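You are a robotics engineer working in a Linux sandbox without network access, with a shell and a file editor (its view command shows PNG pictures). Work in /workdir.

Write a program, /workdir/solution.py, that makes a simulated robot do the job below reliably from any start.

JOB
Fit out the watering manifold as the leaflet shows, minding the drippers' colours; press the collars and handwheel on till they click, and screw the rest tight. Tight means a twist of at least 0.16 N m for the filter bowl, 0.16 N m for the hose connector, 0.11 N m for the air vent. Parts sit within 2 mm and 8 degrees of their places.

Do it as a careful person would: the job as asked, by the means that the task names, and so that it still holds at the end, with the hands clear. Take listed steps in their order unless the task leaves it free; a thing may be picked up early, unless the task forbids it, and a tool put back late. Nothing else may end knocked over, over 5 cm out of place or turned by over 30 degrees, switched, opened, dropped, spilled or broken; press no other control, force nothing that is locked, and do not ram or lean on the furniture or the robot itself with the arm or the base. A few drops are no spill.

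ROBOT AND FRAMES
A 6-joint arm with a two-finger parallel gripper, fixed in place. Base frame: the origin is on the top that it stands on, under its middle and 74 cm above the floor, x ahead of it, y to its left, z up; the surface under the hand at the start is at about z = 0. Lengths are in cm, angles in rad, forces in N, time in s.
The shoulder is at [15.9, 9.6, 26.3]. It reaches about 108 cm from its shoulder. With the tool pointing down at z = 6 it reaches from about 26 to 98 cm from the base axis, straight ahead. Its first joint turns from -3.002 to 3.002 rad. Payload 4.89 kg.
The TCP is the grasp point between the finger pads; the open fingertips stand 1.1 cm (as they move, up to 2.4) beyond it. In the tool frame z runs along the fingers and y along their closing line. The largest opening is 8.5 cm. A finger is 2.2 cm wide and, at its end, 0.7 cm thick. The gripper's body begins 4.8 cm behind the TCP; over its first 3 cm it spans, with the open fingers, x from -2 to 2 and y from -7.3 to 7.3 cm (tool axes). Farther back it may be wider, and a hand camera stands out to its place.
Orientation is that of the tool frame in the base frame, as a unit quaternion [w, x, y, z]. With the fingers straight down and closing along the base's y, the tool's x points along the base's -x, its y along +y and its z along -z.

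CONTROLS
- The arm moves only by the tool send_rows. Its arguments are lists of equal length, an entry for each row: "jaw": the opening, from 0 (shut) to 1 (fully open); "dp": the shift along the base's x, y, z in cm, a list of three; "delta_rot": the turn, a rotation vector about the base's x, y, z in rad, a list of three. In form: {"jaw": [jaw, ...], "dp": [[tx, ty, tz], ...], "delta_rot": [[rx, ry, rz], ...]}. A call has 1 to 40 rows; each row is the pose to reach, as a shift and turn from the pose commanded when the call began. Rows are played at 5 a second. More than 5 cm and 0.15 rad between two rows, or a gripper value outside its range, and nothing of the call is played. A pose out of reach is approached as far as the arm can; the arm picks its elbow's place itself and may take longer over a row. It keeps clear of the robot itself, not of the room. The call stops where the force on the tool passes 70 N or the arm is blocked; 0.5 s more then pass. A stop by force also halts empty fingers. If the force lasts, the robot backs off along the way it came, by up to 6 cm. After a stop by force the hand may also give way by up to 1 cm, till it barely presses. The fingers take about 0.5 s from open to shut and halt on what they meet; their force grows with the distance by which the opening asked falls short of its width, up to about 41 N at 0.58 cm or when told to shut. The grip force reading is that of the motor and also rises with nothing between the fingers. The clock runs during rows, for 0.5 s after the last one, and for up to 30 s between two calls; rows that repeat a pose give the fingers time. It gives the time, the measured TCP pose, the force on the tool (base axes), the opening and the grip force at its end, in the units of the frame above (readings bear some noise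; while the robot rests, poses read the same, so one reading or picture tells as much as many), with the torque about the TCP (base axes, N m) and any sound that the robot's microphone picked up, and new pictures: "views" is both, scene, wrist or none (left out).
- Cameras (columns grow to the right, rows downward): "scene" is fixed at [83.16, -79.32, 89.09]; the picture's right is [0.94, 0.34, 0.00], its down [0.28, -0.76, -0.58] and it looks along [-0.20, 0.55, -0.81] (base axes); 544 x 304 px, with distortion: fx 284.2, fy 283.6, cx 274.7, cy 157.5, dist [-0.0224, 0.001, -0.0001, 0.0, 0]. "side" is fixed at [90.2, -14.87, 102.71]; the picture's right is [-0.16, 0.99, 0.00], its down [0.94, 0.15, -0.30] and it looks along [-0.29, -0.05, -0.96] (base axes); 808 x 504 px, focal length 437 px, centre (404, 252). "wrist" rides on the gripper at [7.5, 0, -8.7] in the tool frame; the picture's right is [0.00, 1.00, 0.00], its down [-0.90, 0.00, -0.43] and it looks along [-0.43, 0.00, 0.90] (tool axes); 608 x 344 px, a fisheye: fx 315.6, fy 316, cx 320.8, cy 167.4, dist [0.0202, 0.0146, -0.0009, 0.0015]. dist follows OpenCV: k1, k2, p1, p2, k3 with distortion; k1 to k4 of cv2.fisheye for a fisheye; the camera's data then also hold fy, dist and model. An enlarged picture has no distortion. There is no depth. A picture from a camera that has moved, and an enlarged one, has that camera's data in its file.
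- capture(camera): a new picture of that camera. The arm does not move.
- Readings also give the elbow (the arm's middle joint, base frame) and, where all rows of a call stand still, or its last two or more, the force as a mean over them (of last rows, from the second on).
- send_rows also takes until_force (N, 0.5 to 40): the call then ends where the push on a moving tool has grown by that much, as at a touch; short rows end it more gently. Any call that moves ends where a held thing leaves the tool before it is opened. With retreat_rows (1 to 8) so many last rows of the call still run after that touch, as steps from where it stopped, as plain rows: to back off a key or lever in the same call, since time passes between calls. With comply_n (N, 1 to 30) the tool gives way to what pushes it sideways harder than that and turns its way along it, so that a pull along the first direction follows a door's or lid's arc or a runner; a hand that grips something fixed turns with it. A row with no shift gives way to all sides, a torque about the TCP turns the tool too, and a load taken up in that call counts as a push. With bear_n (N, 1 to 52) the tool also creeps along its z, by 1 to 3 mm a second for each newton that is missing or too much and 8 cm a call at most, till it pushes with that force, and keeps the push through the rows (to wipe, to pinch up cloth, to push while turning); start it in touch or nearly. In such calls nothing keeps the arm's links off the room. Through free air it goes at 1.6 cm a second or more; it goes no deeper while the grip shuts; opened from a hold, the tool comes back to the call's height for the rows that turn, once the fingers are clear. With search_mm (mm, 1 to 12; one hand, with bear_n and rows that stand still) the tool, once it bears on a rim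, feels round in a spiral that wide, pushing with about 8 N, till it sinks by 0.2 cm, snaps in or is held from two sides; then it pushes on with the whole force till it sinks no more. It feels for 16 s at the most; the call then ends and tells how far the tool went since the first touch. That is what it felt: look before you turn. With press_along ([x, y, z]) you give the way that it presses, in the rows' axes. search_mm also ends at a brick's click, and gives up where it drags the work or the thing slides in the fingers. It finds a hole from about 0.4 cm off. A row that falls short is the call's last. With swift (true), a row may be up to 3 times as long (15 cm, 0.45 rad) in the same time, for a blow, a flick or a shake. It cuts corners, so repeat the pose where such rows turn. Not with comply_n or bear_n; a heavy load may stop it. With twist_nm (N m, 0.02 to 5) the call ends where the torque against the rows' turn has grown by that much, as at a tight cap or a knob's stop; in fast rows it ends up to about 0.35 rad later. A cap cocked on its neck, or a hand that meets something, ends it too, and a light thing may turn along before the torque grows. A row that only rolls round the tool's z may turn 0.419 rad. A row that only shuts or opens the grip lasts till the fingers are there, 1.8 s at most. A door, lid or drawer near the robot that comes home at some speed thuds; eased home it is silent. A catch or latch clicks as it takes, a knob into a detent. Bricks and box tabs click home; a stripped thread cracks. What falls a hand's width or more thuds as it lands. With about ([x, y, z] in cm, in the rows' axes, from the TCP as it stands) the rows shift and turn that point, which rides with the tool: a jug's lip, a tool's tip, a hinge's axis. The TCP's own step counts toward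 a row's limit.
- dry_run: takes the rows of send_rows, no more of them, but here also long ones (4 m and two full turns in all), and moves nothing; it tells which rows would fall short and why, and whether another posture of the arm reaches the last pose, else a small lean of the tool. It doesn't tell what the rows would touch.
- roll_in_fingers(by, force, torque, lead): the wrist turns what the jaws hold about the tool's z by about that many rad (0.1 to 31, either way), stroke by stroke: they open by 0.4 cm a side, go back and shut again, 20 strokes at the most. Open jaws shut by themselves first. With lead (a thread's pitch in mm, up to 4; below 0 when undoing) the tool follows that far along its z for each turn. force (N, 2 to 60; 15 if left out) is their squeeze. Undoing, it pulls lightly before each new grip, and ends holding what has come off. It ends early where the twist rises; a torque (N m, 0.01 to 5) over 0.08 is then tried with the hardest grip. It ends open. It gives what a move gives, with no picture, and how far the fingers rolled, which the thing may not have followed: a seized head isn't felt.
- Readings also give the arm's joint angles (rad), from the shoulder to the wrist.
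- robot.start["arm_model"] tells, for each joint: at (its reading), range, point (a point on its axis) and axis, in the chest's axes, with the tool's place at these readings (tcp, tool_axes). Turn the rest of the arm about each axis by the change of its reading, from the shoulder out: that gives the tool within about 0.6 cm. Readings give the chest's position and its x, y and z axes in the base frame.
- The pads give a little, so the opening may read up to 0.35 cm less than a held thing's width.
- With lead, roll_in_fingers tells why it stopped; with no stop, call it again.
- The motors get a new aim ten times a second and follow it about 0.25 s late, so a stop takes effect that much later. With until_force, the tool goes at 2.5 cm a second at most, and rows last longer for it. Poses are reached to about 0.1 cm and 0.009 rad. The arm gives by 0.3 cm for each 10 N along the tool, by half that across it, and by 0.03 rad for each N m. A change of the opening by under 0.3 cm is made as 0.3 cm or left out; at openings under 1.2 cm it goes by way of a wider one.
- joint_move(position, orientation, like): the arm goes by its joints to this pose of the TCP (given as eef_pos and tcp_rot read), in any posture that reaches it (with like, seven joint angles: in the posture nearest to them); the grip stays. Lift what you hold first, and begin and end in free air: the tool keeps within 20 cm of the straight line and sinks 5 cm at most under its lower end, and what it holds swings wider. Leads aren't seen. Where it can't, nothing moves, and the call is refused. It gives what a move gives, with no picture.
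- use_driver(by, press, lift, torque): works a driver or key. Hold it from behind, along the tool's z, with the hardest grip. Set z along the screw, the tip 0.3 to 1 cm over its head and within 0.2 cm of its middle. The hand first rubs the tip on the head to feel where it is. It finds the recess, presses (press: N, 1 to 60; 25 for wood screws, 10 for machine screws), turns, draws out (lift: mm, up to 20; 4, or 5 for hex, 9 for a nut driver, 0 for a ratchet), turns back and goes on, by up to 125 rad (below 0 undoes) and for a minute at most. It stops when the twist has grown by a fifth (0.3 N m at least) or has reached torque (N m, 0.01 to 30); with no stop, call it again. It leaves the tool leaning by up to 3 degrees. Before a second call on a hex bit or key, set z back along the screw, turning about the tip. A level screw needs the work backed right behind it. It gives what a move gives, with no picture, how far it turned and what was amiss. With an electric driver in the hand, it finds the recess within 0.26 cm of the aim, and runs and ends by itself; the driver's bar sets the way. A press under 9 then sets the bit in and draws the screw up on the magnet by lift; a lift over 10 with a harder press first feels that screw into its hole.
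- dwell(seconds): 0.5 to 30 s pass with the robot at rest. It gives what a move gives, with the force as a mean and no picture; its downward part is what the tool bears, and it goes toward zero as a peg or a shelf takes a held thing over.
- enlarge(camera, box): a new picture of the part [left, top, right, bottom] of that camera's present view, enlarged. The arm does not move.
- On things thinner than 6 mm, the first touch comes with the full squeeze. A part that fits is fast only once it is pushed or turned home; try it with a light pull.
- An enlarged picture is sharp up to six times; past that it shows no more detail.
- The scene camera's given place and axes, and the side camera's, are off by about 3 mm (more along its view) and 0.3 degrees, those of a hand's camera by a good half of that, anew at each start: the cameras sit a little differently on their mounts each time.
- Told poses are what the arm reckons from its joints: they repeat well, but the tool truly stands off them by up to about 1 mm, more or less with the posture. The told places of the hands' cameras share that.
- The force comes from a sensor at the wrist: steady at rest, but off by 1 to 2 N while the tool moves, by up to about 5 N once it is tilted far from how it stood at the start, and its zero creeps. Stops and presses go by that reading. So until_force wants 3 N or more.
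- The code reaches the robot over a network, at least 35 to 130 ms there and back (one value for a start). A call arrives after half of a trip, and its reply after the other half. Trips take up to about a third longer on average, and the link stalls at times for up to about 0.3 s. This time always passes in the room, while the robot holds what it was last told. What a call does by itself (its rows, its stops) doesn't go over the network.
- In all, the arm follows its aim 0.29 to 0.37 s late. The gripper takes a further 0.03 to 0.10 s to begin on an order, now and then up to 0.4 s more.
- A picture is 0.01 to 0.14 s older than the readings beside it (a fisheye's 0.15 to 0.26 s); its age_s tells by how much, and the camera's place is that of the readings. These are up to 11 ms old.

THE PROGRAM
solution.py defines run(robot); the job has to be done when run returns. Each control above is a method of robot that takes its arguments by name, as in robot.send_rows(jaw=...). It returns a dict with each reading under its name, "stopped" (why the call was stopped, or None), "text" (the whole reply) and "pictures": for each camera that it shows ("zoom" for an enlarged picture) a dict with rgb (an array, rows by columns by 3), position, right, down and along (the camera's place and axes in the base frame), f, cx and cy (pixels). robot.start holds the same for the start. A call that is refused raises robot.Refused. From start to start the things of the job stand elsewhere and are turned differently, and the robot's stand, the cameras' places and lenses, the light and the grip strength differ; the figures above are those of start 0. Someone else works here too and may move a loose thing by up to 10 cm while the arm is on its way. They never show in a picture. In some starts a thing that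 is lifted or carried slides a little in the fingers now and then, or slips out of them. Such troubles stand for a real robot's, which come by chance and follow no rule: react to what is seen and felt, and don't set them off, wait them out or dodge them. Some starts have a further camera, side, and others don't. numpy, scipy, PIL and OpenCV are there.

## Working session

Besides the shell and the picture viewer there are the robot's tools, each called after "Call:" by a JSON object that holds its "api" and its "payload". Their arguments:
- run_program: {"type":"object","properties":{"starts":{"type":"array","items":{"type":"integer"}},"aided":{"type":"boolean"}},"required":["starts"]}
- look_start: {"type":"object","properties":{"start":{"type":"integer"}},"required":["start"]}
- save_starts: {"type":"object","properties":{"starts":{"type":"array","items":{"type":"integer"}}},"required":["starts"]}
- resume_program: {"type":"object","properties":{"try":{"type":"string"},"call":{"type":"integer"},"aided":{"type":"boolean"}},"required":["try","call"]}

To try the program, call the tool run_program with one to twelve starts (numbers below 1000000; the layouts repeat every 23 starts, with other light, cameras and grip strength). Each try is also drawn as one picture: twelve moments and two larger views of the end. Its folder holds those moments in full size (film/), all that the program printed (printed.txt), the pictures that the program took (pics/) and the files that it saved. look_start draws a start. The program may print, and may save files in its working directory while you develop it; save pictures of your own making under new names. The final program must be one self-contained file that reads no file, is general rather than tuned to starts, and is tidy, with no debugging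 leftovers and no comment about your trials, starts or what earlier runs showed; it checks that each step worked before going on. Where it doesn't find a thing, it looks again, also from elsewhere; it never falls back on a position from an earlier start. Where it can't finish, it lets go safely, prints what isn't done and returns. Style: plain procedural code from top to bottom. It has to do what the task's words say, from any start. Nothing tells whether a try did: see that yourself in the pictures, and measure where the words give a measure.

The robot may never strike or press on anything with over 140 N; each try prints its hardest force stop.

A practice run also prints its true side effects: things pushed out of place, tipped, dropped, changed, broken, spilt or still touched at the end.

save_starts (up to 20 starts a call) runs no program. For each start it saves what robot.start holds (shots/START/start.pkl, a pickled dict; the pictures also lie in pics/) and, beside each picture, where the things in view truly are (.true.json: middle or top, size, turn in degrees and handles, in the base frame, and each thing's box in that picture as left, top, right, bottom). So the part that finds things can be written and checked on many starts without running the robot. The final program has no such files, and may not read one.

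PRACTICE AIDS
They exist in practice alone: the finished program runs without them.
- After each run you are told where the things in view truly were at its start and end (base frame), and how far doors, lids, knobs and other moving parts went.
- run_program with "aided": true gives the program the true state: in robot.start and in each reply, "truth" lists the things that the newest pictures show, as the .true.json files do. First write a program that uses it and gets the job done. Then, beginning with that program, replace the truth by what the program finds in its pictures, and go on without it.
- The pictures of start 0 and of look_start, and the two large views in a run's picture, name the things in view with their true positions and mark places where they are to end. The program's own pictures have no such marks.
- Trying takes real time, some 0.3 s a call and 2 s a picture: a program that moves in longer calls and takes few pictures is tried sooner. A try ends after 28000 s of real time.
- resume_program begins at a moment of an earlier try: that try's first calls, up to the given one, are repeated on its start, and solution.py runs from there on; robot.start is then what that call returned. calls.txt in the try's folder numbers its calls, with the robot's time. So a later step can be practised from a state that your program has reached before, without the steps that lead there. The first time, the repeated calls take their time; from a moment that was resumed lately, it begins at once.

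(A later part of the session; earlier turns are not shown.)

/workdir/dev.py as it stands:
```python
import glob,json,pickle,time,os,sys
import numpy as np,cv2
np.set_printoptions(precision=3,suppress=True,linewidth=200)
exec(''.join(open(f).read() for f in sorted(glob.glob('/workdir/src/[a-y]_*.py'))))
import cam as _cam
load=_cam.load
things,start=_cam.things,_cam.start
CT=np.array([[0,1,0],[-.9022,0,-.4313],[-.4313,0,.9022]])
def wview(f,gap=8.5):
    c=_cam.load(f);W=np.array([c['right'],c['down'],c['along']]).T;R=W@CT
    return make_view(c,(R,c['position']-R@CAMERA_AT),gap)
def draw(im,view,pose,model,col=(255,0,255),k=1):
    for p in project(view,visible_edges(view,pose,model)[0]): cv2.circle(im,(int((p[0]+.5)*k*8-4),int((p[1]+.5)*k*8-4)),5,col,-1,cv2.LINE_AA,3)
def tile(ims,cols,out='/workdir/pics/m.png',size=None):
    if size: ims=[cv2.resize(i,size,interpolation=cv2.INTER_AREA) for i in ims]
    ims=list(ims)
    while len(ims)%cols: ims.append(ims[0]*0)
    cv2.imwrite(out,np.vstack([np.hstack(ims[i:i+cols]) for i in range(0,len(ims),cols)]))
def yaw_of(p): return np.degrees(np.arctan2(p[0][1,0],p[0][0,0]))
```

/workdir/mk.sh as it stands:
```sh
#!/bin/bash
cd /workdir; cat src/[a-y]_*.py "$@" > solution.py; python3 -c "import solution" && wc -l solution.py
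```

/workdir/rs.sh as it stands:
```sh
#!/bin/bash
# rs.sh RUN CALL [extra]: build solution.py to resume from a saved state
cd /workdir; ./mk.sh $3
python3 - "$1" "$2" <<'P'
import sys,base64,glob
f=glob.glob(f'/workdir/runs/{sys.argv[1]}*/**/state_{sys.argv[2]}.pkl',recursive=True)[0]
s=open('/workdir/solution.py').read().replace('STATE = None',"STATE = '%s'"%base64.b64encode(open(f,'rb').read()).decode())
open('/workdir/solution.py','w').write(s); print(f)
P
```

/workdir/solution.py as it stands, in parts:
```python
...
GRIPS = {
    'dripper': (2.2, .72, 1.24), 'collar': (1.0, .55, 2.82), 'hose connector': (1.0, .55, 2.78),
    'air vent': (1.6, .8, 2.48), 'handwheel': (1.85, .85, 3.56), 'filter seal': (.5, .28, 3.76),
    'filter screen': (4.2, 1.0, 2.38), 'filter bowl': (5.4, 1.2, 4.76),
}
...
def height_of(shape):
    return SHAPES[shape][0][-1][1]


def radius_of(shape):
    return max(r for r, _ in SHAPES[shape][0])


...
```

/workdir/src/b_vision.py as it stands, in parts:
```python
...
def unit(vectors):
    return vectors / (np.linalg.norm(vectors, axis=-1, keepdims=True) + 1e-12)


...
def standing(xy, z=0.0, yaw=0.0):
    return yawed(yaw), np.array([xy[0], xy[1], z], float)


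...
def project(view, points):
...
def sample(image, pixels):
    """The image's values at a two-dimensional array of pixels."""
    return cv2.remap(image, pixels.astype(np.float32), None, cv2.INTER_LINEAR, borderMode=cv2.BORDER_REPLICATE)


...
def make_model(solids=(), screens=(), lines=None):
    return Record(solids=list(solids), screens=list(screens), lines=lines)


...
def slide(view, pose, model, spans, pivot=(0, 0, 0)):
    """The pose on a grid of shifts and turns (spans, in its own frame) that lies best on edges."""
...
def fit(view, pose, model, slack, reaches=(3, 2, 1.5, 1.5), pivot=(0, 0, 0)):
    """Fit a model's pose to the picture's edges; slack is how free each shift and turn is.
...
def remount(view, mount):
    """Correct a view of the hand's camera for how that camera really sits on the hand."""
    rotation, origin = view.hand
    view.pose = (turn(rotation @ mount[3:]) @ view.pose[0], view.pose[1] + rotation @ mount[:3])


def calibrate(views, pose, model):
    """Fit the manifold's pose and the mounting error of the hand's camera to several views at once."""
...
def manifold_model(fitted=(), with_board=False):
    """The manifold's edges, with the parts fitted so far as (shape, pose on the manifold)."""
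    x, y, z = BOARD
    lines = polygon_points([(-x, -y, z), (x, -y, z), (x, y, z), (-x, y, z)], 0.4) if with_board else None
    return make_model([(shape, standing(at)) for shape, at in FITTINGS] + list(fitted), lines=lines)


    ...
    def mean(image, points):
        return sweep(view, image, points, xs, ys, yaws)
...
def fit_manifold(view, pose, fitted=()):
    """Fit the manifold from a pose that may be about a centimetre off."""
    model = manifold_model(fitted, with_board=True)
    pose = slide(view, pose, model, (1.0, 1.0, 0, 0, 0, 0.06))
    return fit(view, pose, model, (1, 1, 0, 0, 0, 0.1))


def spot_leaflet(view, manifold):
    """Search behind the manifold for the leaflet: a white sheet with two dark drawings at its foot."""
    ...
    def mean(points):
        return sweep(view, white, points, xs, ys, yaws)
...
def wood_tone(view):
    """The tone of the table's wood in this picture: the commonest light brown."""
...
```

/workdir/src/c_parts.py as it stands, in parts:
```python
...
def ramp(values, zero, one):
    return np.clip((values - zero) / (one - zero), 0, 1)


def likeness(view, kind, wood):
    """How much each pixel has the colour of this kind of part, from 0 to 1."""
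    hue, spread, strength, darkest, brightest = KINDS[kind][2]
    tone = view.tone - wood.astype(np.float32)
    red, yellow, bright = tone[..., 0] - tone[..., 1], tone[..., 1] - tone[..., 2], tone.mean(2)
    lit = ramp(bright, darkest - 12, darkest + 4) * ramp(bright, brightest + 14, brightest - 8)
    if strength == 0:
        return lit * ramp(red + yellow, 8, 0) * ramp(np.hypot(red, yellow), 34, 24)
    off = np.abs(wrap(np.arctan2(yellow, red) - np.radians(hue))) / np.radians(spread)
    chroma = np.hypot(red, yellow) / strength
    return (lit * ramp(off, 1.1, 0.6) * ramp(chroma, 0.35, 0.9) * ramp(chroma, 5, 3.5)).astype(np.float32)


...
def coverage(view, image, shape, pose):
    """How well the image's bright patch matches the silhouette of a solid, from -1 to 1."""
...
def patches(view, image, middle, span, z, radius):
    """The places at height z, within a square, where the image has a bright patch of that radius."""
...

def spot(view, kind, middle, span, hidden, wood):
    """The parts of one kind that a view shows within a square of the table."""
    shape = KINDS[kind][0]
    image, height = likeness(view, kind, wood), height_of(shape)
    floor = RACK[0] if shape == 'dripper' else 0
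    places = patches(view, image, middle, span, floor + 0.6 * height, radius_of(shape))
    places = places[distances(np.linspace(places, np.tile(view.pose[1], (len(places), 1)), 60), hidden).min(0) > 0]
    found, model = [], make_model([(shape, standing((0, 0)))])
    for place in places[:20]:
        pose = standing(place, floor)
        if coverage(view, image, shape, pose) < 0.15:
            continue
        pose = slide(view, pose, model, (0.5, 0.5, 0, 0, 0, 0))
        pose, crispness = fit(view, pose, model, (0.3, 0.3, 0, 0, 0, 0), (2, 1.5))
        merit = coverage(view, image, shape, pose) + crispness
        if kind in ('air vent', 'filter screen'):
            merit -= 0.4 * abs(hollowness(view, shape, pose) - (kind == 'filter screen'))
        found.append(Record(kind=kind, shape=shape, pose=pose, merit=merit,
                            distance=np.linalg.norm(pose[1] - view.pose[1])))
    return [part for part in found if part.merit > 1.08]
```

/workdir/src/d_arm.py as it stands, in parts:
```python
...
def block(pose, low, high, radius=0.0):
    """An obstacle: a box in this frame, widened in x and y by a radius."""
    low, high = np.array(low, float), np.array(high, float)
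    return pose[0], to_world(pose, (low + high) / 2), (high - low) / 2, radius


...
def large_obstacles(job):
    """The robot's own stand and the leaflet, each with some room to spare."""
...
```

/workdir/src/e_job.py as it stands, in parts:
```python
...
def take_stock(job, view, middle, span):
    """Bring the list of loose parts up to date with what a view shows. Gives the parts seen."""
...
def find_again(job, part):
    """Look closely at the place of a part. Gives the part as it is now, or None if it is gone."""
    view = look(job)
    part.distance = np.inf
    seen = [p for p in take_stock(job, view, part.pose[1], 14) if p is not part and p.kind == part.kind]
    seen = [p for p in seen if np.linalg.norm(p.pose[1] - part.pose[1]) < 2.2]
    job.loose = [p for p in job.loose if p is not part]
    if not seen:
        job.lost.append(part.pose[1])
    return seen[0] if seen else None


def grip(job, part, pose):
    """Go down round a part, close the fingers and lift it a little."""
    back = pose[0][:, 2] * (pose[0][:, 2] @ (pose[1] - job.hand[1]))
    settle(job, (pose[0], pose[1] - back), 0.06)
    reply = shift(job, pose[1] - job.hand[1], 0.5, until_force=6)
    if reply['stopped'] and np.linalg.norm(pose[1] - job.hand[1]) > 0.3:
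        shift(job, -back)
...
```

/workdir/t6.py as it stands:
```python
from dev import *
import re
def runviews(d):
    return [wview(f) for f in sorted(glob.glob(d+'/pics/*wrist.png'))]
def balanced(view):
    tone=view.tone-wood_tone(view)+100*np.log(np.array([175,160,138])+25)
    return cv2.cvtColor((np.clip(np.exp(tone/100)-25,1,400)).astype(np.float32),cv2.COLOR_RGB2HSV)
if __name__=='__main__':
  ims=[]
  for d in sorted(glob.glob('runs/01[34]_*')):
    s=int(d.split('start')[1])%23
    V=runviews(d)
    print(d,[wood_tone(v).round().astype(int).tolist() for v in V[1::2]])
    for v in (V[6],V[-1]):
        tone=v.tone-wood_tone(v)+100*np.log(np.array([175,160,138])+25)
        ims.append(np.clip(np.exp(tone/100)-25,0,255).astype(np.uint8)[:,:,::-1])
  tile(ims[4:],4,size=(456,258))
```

View /workdir/pics/m.png

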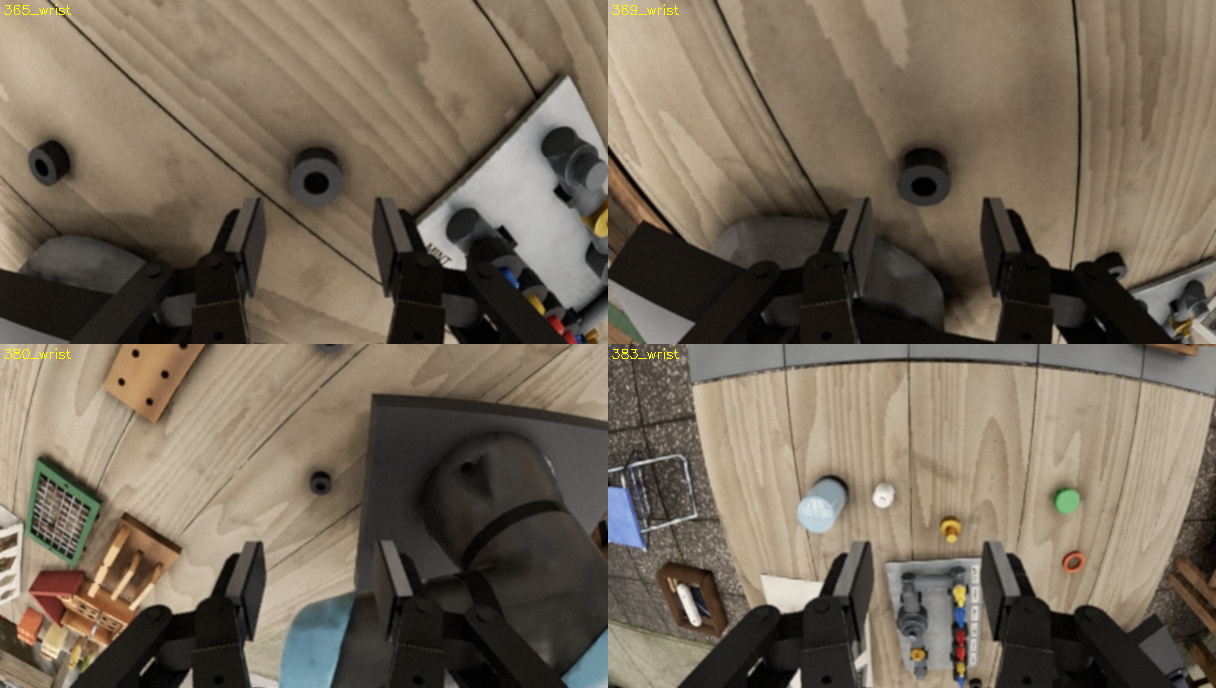

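```bash
cd /workdir && cat > t11.py <<'E'
from dev import *
mount=np.array([ 0.125,-0.028,-0.336,0,0,0])
ims=[]
for n,xy in ((365,(19.2,16.8)),(369,(.7,17.7)),(250,(27.8,23.2)),(254,(4.5,26.5))):
    v=wview(f'runs/022_start11/pics/{n}_wrist.png',4.6); remount(v,mount)
    wood=wood_tone(v); im=likeness(v,'collar',wood)
    pl=patches(v,im,np.array(xy+(0,)),14,.96,1.41)
    pose=standing(xy); model=make_model([('collar',standing((0,0)))])
    pose=slide(v,pose,model,(.5,.5,0,0,0,0)); pose,c=fit(v,pose,model,(.3,.3,0,0,0,0),(2,1.5))
    top=project(v,pose[1]+[[1,0,1.6],[0,1,1.6],[-1,0,1.6]]); 
    print(n,wood,pl[:3],pose[1],c,coverage(v,im,'collar',pose),sample(v.tone,top[None])[0]-wood)
    ims.append(np.hstack([v.rgb[100:260,220:420,::-1],np.dstack([im*255]*3).astype(np.uint8)[100:260,220:420]]))
tile(ims,2)
E
python3 t11.py
```

```text
365 [516.334 505.841 489.474] [[18.95 17.05  0.96]
 [30.45 21.05  0.96]
 [32.95 22.55  0.96]] [19.167 16.738 -0.   ] 0.5645126545089836 0.2813573479652405 [[-62.762 -54.215 -40.341]
 [-63.674 -55.31  -41.214]
 [-64.783 -55.399 -41.613]]
369 [513.935 503.244 486.891] [[ 0.45 18.2   0.96]
 [-8.3   6.95  0.96]
 [10.7   3.7   0.96]] [ 0.676 17.734 -0.   ] 0.6051023704140694 0.43899643421173096 [[-82.166 -74.554 -60.049]
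 [-85.747 -77.362 -63.919]
 [-86.354 -77.557 -64.133]]
250 [521.603 512.04  497.181] [[18.8  16.95  0.96]
 [36.05  9.2   0.96]
 [30.05 12.95  0.96]] [27.425 23.325  0.   ] 0.0 0.0 [[-124.015 -118.139 -109.68 ]
 [-118.464 -114.538 -104.192]
 [-121.819 -116.737 -106.868]]
254 [523.478 514.016 499.597] [[ 4.25 26.25  0.96]
 [ 0.5  17.75  0.96]
 [18.25 17.    0.96]] [ 4.552 26.502 -0.   ] 0.5752403226551402 0.5470665693283081 [[-80.926 -72.973 -59.63 ]
 [-87.262 -77.614 -64.849]
 [-87.06  -79.87  -66.673]]
```

```bash
cd /workdir && cat t9.py; echo ------; cat t8.py | head -60
```

```text
from t6 import *
NAME={'locking collar':'collar'}
for d in sorted(glob.glob('runs/01[34]_*')):
    s=int(d.split('start')[1])%23
    V=runviews(d)[1:];T=things(s)
    m=[t for t in T if 'manif' in t['name']][0]
    pose=fit_manifold(V[0],standing(m['centre'],0,np.radians(m['yaw'])))[0]
    job=Record(manifold=pose,leaflet=spot_leaflet(V[0],pose)[0],rack=[],loose=[],fitted=[])
    pose,mount=calibrate(V[1:5],pose,manifold_model())
    remount(V[0],mount)
    for v in V[5:]: remount(v,mount)
    hidden=large_obstacles(job)+[block(pose,(-13.5,-7.4,0),(13.5,7.4,5))]
    P=[]
    for iv,v in enumerate(V):
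        w=wood_tone(v)
        for k in KINDS: P+=[p for p in spot(v,k,pose[1],55,hidden,w) if p.merit>.6]
    P.sort(key=lambda p:-p.merit);K=[]
    for p in P:
        p.rival=0
        near=[q for q in K if np.linalg.norm(q.pose[1]-p.pose[1])<2.5]
        if not near: K.append(p)
        elif near[0].kind!=p.kind and p.merit>near[0].rival: near[0].rival=p.merit;near[0].rk=p.kind
    print(d)
    for k in KINDS:
        L=[p for p in K if p.kind==k];n=KINDS[k][1]
        def f(p):
            e=[np.hypot(*(p.pose[1][:2]-t['centre'][:2])) for t in T if NAME.get(t['name'],t['name'])==k]
            return f"{p.merit:.2f}"+(f"(e{min(e):.1f})" if e and min(e)>.5 else '')+(f"[{p.rk[-6:]} {p.rival:.2f}]" if p.rival>p.merit-.35 else '')
        print('  ',k[-7:],' '.join(f(p) for p in L[:n]),'|',' '.join(f"{p.merit:.2f}@{to_local(pose,p.pose[1])[:2].round().astype(int)}" for p in L[n:n+1] if p.merit>.85),end=';')
    print()
------
from t6 import *
from collections import defaultdict
NAME={'locking collar':'collar'}
good=defaultdict(list);bad=defaultdict(list)
for d in sorted(glob.glob('runs/01[34]_*')):
    s=int(d.split('start')[1])%23
    V=runviews(d)[1:];T=things(s)
    m=[t for t in T if 'manif' in t['name']][0]
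    pose=fit_manifold(V[0],standing(m['centre'],0,np.radians(m['yaw'])))[0]
    job=Record(manifold=pose,leaflet=spot_leaflet(V[0],pose)[0],rack=[],loose=[],fitted=[])
    pose,mount=calibrate(V[1:5],pose,manifold_model());print(d,pose[1],mount)
    remount(V[0],mount)
    for v in V[5:]: remount(v,mount)
    hidden=large_obstacles(job)+[block(pose,(-13.5,-7.4,0),(13.5,7.4,5))]
    for iv,v in enumerate(V):
        if iv in(1,2,3,4): continue
        w=wood_tone(v);t0=time.time()
        for k in KINDS:
            for p in spot(v,k,pose[1],55,hidden,w):
                e=[np.hypot(*(p.pose[1][:2]-t['centre'][:2])) for t in T if NAME.get(t['name'],t['name'])==k]
                l=to_local(pose,p.pose[1])
                rec=(round(p.merit,2),round(p.cover,2),round(p.crisp,2),d[-3:],iv,l[:2].round().astype(int).tolist())
                if e and min(e)<1: good[k].append(rec+(round(min(e),2),))
                else: bad[k].append(rec)
    print(time.time()-t0)
for k in KINDS:
    print(k,'good n',len(good[k]))
    if good[k]: print('  merit',np.percentile([g[0] for g in good[k]],[0,10,50,90]),'cover',np.percentile([g[1] for g in good[k]],[0,10,50,90]),'crisp',np.percentile([g[2] for g in good[k]],[0,10,50,90]),'err',np.percentile([g[-1] for g in good[k]],[50,90,100]))
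    b=sorted(bad[k])[::-1]
    print('  bad',[float(x[0]) for x in b[:50]])
    if good[k]: print('  ',[tuple(map(str,x)) for x in b[:3]])
```

```bash
cd /workdir && cat > t12.py <<'E'
from t6 import *
import dev
data=[]
for d in sorted(glob.glob('runs/01[34]_*')):
    s=int(d.split('start')[1])%23
    V=runviews(d)[1:];T=things(s)
    m=[t for t in T if 'manif' in t['name']][0]
    pose=fit_manifold(V[0],standing(m['centre'],0,np.radians(m['yaw'])))[0]
    job=Record(manifold=pose,leaflet=spot_leaflet(V[0],pose)[0],rack=[],loose=[],fitted=[])
    pose,mount=calibrate(V[1:5],pose,manifold_model())
    for v in V[:1]+V[5:]: remount(v,mount)
    hidden=large_obstacles(job)+[block(pose,(-13.5,-7.4,0),(13.5,7.4,5))]
    data.append((V[:1]+V[5:],pose,hidden,[t['centre'][:2] for t in T if 'collar' in t['name']]))
close=[]
for n,xy in ((365,(19.2,16.8)),(369,(.7,17.7)),(254,(4.5,26.5))):
    v=wview(f'runs/022_start11/pics/{n}_wrist.png',4.6); remount(v,np.array([ 0.125,-0.028,-0.336,0,0,0])); close.append((v,xy))
for a,b in ((8,0),(2,-6),(-2,-10),(-5,-13)):
    def lk(view,kind,wood):
        tone = view.tone - wood.astype(np.float32)
        red, yellow, bright = tone[..., 0] - tone[..., 1], tone[..., 1] - tone[..., 2], tone.mean(2)
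        return ramp(bright,-14,-36)*ramp(red+yellow,a,b)*ramp(np.hypot(red,yellow),34,24)
    dev.likeness=lk
    good=[];bad=[]
    for V,pose,hidden,C in data:
        best={}
        for v in V:
            for p in dev.spot(v,'collar',pose[1],55,hidden,wood_tone(v)):
                e=[np.hypot(*(p.pose[1][:2]-c)) for c in C]
                if min(e)<1: best[np.argmin(e)]=max(best.get(np.argmin(e),0),p.merit)
                else: bad.append(p.merit)
        good+=[best.get(k,0) for k in range(len(C))]
    print(a,b,np.sort(good)[:8],np.median(good),np.sort(bad)[::-1][:6],[round(coverage(v,lk(v,'collar',wood_tone(v)),'collar',standing(xy)),2) for v,xy in close])
E
python3 t12.py
```

```text
8 0 [0.    0.    0.    0.    1.219 1.273 1.35  1.386] 1.5525516779073008 [] [0.27, 0.44, 0.54]
2 -6 [0.    0.    0.    0.    0.    1.11  1.146 1.234] 1.4997192416028897 [] [0.93, 0.98, 0.97]
-2 -10 [0. 0. 0. 0. 0. 0. 0. 0.] 1.4042379791747046 [] [0.92, 0.93, 0.9]
-5 -13 [0. 0. 0. 0. 0. 0. 0. 0.] 1.2755219341314152 [] [0.85, 0.87, 0.83]
```

```bash
cd /workdir && python3 - <<'E'
p='src/c_parts.py'; s=open(p).read()
s=s.replace("ramp(red + yellow, 8, 0)","ramp(red + yellow, 4.5, -4)")
s=s.replace("def spot(view, kind, middle, span, hidden, wood):","def spot(view, kind, middle, span, hidden, wood, least=1.08):")
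s=s.replace("if part.merit > 1.08]","if part.merit > least]")
open(p,'w').write(s)
p='src/e_job.py'; s=open(p).read()
s=s.replace('''    part.distance = np.inf
    seen = [p for p in take_stock(job, view, part.pose[1], 14) if p is not part and p.kind == part.kind]
    seen = [p for p in seen if np.linalg.norm(p.pose[1] - part.pose[1]) < 2.2]
    job.loose = [p for p in job.loose if p is not part]
    if not seen:
        job.lost.append(part.pose[1])
    return seen[0] if seen else None
''','''    job.loose = [p for p in job.loose if p is not part]
    take_stock(job, view, part.pose[1], 14)
    seen = [p for p in spot(view, part.kind, part.pose[1], 6, [], wood_tone(view), 0.75)
            if np.linalg.norm(p.pose[1] - part.pose[1]) < 2.2]
    print('  again', [round(p.merit, 2) for p in seen])  #dbg
    if not seen:
        job.lost.append(part.pose[1])
        return None
    seen = max(seen, key=lambda p: p.merit)
    job.loose = [p for p in job.loose if np.linalg.norm(p.pose[1] - seen.pose[1]) > 2.2] + [seen]
    return seen
''')
open(p,'w').write(s)
E
./rs.sh 022 312
```

```text
1458 solution.py
/workdir/runs/022_start11/state_312.pkl
```

```bash
cd /workdir && sed -n 308,316p runs/022_start11/calls.txt
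```

```text
308 457.6 s send_rows
309 459.1 s send_rows
310 461.0 s send_rows
311 461.0 s capture
312 461.3 s enlarge
313 462.9 s send_rows
314 463.3 s dry_run
315 468.4 s send_rows
316 470.3 s joint_move
```

Call:
{"api": "resume_program", "payload": {"try": "022_start11", "call": 312}}

```text
start 11: the program ran to its end; ended at 1040 s after 242 calls; force stops 0; side effects: none; picture: runs/023_start11/film.png
truly, at the start (base frame, cm): watering manifold middle [39.0, 8.8, 3.4], turned -41.0 degrees; blue dripper middle [19.7, 32.3, 2.7], turned -43.0 degrees; yellow dripper middle [16.6, 35.2, 2.7], turned -43.0 degrees; red dripper middle [13.6, 38.1, 2.7], turned -43.0 degrees; red dripper middle [16.6, 41.3, 2.7], turned -43.0 degrees; blue dripper middle [22.7, 35.6, 2.7], turned -43.0 degrees; yellow dripper middle [19.6, 38.4, 2.7], turned -43.0 degrees; filter seal middle [32.2, -15.3, 0.4], turned -59.0 degrees; filter screen middle [58.0, 8.7, 2.5], turned -9.0 degrees; locking collar middle [0.7, 17.7, 0.8], turned -19.0 degrees; locking collar middle [4.5, 26.5, 0.8], turned -69.0 degrees; locking collar middle [19.1, 16.8, 0.8], turned -34.0 degrees; locking collar middle [5.0, 39.1, 0.8], turned -23.0 degrees; locking collar middle [7.2, 32.6, 0.8], turned -55.0 degrees; locking collar middle [27.8, 23.2, 0.8], turned -79.0 degrees; filter bowl middle [66.8, 2.6, 3.9], turned -37.0 degrees
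truly, at the end (base frame, cm): watering manifold middle [39.0, 8.9, 3.4], turned -41.0 degrees; blue dripper middle [41.6, 2.2, 5.7], turned -99.0 degrees; yellow dripper middle [44.8, -0.6, 5.7], turned -114.0 degrees; red dripper middle [38.4, 4.9, 5.7], turned -114.0 degrees; red dripper middle [35.3, 7.6, 5.7], turned -114.0 degrees; blue dripper middle [28.8, 13.1, 5.7], turned -83.0 degrees; yellow dripper middle [32.0, 10.4, 5.7], turned -99.0 degrees; filter seal middle [44.0, 10.2, 5.2], turned -14.0 degrees; filter screen middle [43.9, 10.2, 7.9], turned -7.0 degrees; locking collar middle [44.8, -0.6, 4.6], turned -135.0 degrees; locking collar middle [32.0, 10.4, 4.6], turned -140.0 degrees; locking collar middle [41.6, 2.2, 4.6], turned -15.0 degrees; locking collar middle [28.9, 13.1, 4.6], turned -93.0 degrees; locking collar middle [38.4, 4.9, 4.6], turned -141.0 degrees; locking collar middle [35.2, 7.6, 4.6], turned -119.0 degrees; filter bowl middle [43.9, 10.2, 7.5], turned -28.0 degrees
0.     3.35 ] [-0.07  -0.001  3.35 ] 0.4 [0.016 0.014 3.205] -0.0 0.64
    push 10 826.0 [38.128 14.793  4.11 ] F [-0.7  1.   0.6] gap 3.6 STOP 
    off [array([-0.007,  0.043]), array([0.079, 0.058])] [-1.174  0.343 -0.594]
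    push 16 828.1 [38.118 14.793  4.11 ] F [-0.8  0.9  0.5] gap 3.6 STOP 
    push 22 830.6 [38.128 14.803  4.1  ] F [-0.7  0.8  0.9] gap 3.6 STOP 
      heard snap 833.8
    push 28 833.8 [38.147 14.854  3.97 ] F [-0.2  2.1 26.5] gap 3.6  
  inspect [ 0.017 -0.061  0.118] 0.75 1.0
== 15 filter seal call 473 t 837.6
  again [1.54]
  gripped filter seal [ 32.255 -15.245   0.   ] gap 2.81 3.0 [-0.82  0.7   1.66] tilt 0.01 -1.564
  seat [43.836 10.124  0.   ] 0.49 [ 0.006  0.027 -0.   ] 0.53
  held [0.042 0.    2.54 ] [0.095 0.081 2.54 ] 0.38 [0.299 0.037 2.256] 0.027 0.52
    down 864.1 [43.842 10.113  5.79 ] F [-1.1  0.8  0.2] gap 3.6  
    push 10 866.8 [43.842 10.113  4.98 ] F [-1.6  1.1  0.9] gap 3.6 STOP 
    off [array([0.017, 0.006]), array([ 0.221, -0.038])] [-1.207  1.523 -0.896]
    push 20 869.8 [43.875 10.087  4.76 ] F [-0.9  0.9  2.1] gap 3.6 STOP 
  inspect [ 0.055 -0.032  0.035] 0.39 0.9
== 16 filter screen call 499 t 873.0
  again [np.float32(1.15)]
  gripped filter screen [58.024  8.37  -0.   ] gap 2.31 42.2 [-1.4   0.8   0.46] tilt 0.0 -1.571
  seat [43.84 10.13  0.  ] 0.52 [ 0.005  0.024 -0.   ] 0.39
  held [0.   0.   5.64] [-0.025  0.057  5.64 ] 0.18 [-0.005  0.059  5.626] 0.003 0.21
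    push 10 899.2 [43.813 10.075  5.44 ] F [ 0.1 -0.1  0. ] gap 2.31 STOP 
    off [array([0.041, 0.041]), array([0.062, 0.043])] [ 0.107 -0.093 -0.001]
    push 20 901.6 [43.803 10.065  5.43 ] F [0.2 0.4 0.7] gap 2.31 STOP 
  inspect [ 0.019 -0.083  0.153] 0.59 0.77
== 17 filter bowl call 525 t 905.0
  again [1.45]
  gripped filter bowl [66.814  2.206  0.   ] gap 4.76 41.7 [-0.83  0.21  0.26] tilt 0.01 1.566
  seat [43.904 10.126  0.   ] 0.5 [ 0.014 -0.045  0.   ] 0.37
  held [0.   0.   6.34] [ 0.219 -0.043  6.34 ] 0.43 [ 0.238 -0.041  6.291] 0.004 0.44
    down 939.3 [43.923 10.08   5.211] F [-1.5  0.7 -0.5] gap 4.76  
    push 10 942.6 [43.834 10.061  4.241] F [-1.2  0.2 -3.5] gap 4.73 STOP 
    off [array([-0.019, -0.097]), array([ 0.   , -0.096])] [ 0.271 -1.168  3.506]
    roll 1010.1 [44.068 10.366  3.82 ] F [-1.53  0.73  0.48] gap 7.0  {'fingers rolled': 16.93, 'strokes': 6}
    roll 1035.7 [43.697 10.313  3.82 ] F [-0.96  0.79 -0.24] gap 6.95 STOP {'fingers rolled': 1.798, 'strokes': 3}
  inspect [-0.062  0.032  0.189] 0.75 0.49
```

```bash
cd /workdir && head -52 runs/023_start11/printed.txt | cut -c1-170; ls runs/023_start11/film | tail -4
```

```text
== 10 collar call 312 t 461.3
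  again [1.23]
  gripped collar [19.168 16.736 -0.   ] gap 2.81 41.4 [-1.67  0.48  0.69] tilt 0.0 -1.567
  seat [41.481  2.084  0.   ] 0.46 [ 0.001 -0.024  0.   ] 0.38
  held [ 0.034 -0.     2.83 ] [0.038 0.001 2.83 ] 0.46 [-0.032 -0.001  2.925] -0.007 0.72
    down 495.9 [41.514  2.09   5.06 ] F [-0.7  0.1  0.6] gap 2.81  
      heard snap 500.0
    push 10 500.0 [41.514  2.07   3.8  ] F [-1.5  0.  -2.3] gap 2.81 STOP 
    off [array([-0.006,  0.026]), array([-0.076,  0.023])] [ 0.484 -1.416  2.302]
  inspect [ 0.028 -0.032  0.057] 0.61 0.28
== 11 collar call 339 t 503.2
  again [1.4]
  gripped collar [ 0.685 17.714 -0.   ] gap 2.72 41.9 [-1.16  0.95  0.53] tilt 0.2 -1.709
  set down [ 6.974 33.029 -0.018]
  again [1.39]
  gripped collar [ 7.008 33.024 -0.   ] gap 2.81 42.1 [-0.77  0.44  0.1 ] tilt 0.01 -1.573
  seat [44.71  -0.642  0.   ] 0.51 [ 0.023 -0.021  0.   ] 0.28
  held [ 0.033 -0.     2.82 ] [0.026 0.009 2.82 ] 0.55 [-0.044  0.011  2.89 ] -0.015 0.62
    down 558.5 [44.736 -0.621  5.   ] F [-1.4  0.1  0.3] gap 2.81  
    push 10 565.8 [44.676 -0.641  3.9  ] F [-1.5  0.3  1.8] gap 2.81 STOP 
    off [array([-0.016, -0.014]), array([-0.086, -0.013])] [-1.516 -0.013 -1.812]
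      heard snap 568.1
    push 16 568.1 [44.645 -0.672  3.79 ] F [-1.4  0.8  0. ] gap 2.81 STOP 
  inspect [-0.021 -0.025  0.027] 0.71 0.17
== 12 hose connector call 387 t 571.5
  again [1.7]
  gripped hose connector [51.607 -5.626  0.   ] gap 2.81 41.7 [-0.87 -0.12  0.42] tilt 0.0 -1.573
  seat [33.625 18.614 -0.   ] 0.46 [ 0.027 -0.004  0.   ] 0.41
  held [ 0.037 -0.     2.88 ] [-0.055 -0.011  2.88 ] 0.52 [ 0.006 -0.01   2.797] 0.002 0.74
    push 10 597.4 [33.641 18.672  4.42 ] F [-1.2  0.5  0.6] gap 2.81 STOP 
    off [array([ 0.028, -0.038]), array([ 0.089, -0.036])] [-0.973 -0.859 -0.605]
    roll 662.5 [33.742 18.691  3.84 ] F [-0.78  0.44 -0.37] gap 4.2  {'fingers rolled': 18.5, 'strokes': 7}
    roll 685.1 [33.66 18.62  3.81] F [-1.46  0.42 -0.12] gap 4.2 STOP {'fingers rolled': 0.454, 'strokes': 2}
  inspect [0.038 0.045 0.161] 0.77 0.99
== 13 air vent call 413 t 688.9
  again [np.float32(1.54)]
  gripped air vent [61.513 -2.808  0.   ] gap 2.48 42.2 [-1.3   0.53  0.56] tilt 0.01 -1.571
  seat [49.529  4.906  0.   ] 0.42 [ 0.005 -0.034  0.   ] 0.3
  held [-0.004 -0.     3.18 ] [-0.027  0.027  3.18 ] 0.49 [0.032 0.029 3.102] 0.0 0.58
    push 10 714.5 [49.55   4.843  4.43 ] F [-1.   0.9  0.6] gap 2.48 STOP 
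    off [array([-0.034,  0.047]), array([0.025, 0.049])] [ 0.022 -1.345 -0.601]
    roll 785.5 [49.504  4.946  3.861] F [-0.69 -0.08 -0.36] gap 3.64 STOP {'fingers rolled': 18.396, 'strokes': 8}
  inspect [ 0.031 -0.063  0.107] 0.46 0.78
== 14 handwheel call 438 t 789.0
  again [1.68]
  gripped handwheel [ 43.421 -20.249   0.   ] gap 3.6 41.5 [-1.02  1.11  0.76] tilt 0.0 -1.571
  seat [38.141 14.816  0.   ] 0.49 [ 0.009 -0.018  0.   ] 0.45
  held [-0.043 -0.     3.35 ] [-0.07  -0.001  3.35 ] 0.4 [0.016 0.014 3.205] -0.0 0.64
    push 10 826.0 [38.128 14.793  4.11 ] F [-0.7  1.   0.6] gap 3.6 STOP 
    off [array([-0.007,  0.043]), array([0.079, 0.058])] [-1.174  0.343 -0.594]
    push 16 828.1 [38.118 14.793  4.11 ] F [-0.8  0.9  0.5] gap 3.6 STOP 
    push 22 830.6 [38.128 14.803  4.1  ] F [-0.7  0.8  0.9] gap 3.6 STOP 
08_552s.png
09_699s.png
10_873s.png
11_1040s.png
```

View /workdir/runs/023_start11/film.png

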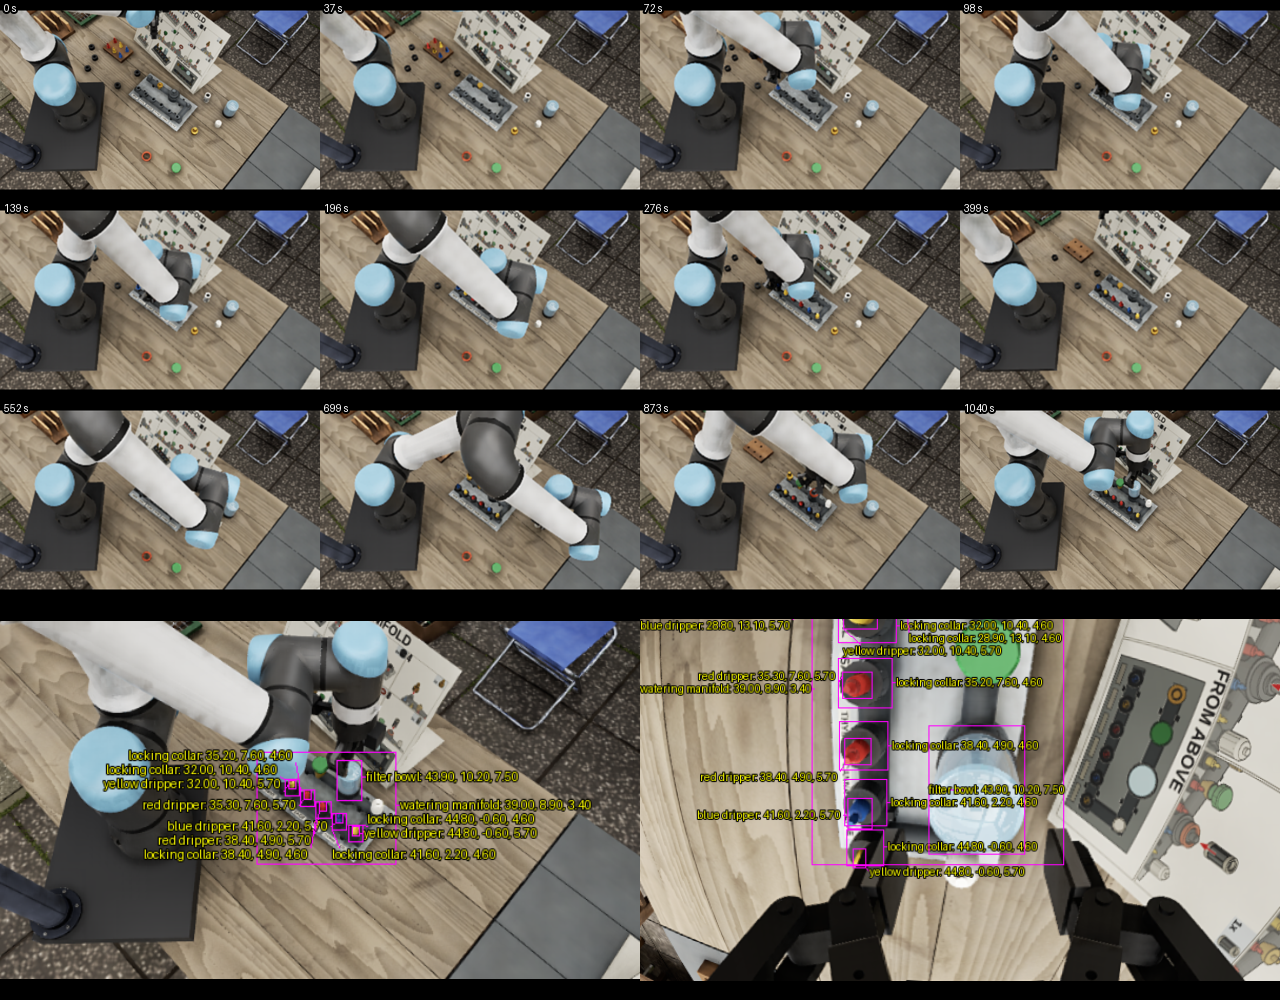

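```bash
cd /workdir && ls -l --time-style=full-iso runs/022_start11/solution.py runs/022_start11/film.png runs/023_start11/solution.py runs/023_start11/film.png src/e_job.py | cut -c30-; ls runs/023_start11/pics | grep png | tail -12 | tr '\n' ' '; cat > t11.py <<'E'
from dev import *
mount=np.array([ 0.125,-0.028,-0.336,0,0,0])
ims=[]
F=sorted(glob.glob('runs/023_start11/pics/*wrist.png'))
for f,kind,xy in ((F[-7],'filter screen',(58.0,8.73)),(F[-3],'filter bowl',(66.85,2.62))):
    print(f)
    v=wview(f,GRIPS[kind][2]+1.8); remount(v,mount)
    wood=wood_tone(v); im=likeness(v,kind,wood)
    print(patches(v,im,np.array(xy+(0,)),6,.6*height_of(kind),radius_of(kind))[:3])
    model=make_model([(kind,standing((0,0)))])
    P=spot(v,kind,np.array(xy+(0,)),6,[],wood,.5); print([(p.pose[1],p.merit) for p in P])
    pose,c=fit(v,standing(xy),model,(.3,.3,0,0,0,0),(2,1.5)); print(pose[1],c,coverage(v,im,kind,pose))
    big=cv2.resize(v.rgb[:,:,::-1],None,fx=2,fy=2,interpolation=cv2.INTER_CUBIC)
    if P: draw(big,v,P[0].pose,model,k=2)
    ims.append(np.hstack([big[200:688,440:840],cv2.resize(np.dstack([im*255]*3).astype(np.uint8),None,fx=2,fy=2)[200:688,440:840]]))
tile(ims,2)
E
python3 t11.py
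```

```text
567 1970-01-01 00:00:00.000000000 +0000 runs/022_start11/film.png
957 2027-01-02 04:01:34.550102001 +0000 runs/022_start11/solution.py
885 1970-01-01 00:00:00.000000000 +0000 runs/023_start11/film.png
103 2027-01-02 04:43:09.345755800 +0000 runs/023_start11/solution.py
805 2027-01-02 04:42:19.420350416 +0000 src/e_job.py
552_zoom.png 556_wrist.png 564_wrist.png 566_wrist.png 567_zoom.png 577_wrist.png 578_zoom.png 589_wrist.png 597_wrist.png 598_zoom.png 608_wrist.png 609_zoom.png runs/023_start11/pics/556_wrist.png
[[52.    4.98  3.  ]
 [58.    7.98  3.  ]
 [56.75 14.48  3.  ]]
[(array([58.023,  8.36 , -0.   ]), np.float32(1.1385804))]
[57.996  8.737  0.   ] 0.5516005601167282 0.885127604007721
runs/023_start11/pics/589_wrist.png
[[66.85  1.87  4.65]]
[(array([66.718,  2.26 ,  0.   ]), 1.3769373707576593)]
[66.853  2.627  0.   ] 0.63212433957822 0.9518178105354309
```

View /workdir/pics/m.png

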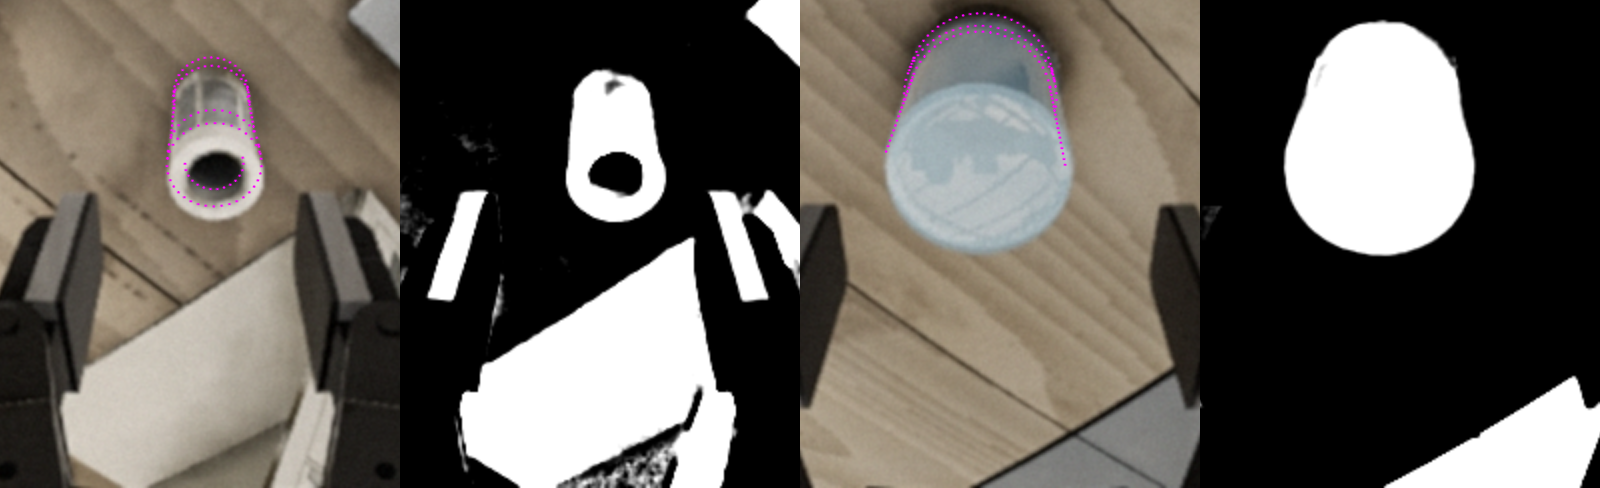

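```bash
cd /workdir && python3 - <<'E'
p='src/c_parts.py'; s=open(p).read()
s=s.replace('''        pose = standing(place, floor)
        if coverage(view, image, shape, pose) < 0.15:
            continue
''','''        if coverage(view, image, shape, standing(place, floor)) < 0.1:
            continue
        away = 0.05 * height * unit((place - view.pose[1]) * [1, 1, 0])
        pose = max((standing(place + k * away, floor) for k in range(-4, 3)), key=lambda p: coverage(view, image, shape, p))
''')
open(p,'w').write(s)
E
python3 t11.py; ./mk.sh
```

```text
runs/023_start11/pics/556_wrist.png
[[52.    4.98  3.  ]
 [58.    7.98  3.  ]
 [56.75 14.48  3.  ]]
[(array([57.986,  8.738,  0.   ]), np.float32(1.4343525))]
[57.996  8.737  0.   ] 0.5516005601167282 0.885127604007721
runs/023_start11/pics/589_wrist.png
[[66.85  1.87  4.65]]
[(array([66.854,  2.629,  0.   ]), 1.5862628172102462)]
[66.853  2.627  0.   ] 0.63212433957822 0.9518178105354309
1459 solution.py
```

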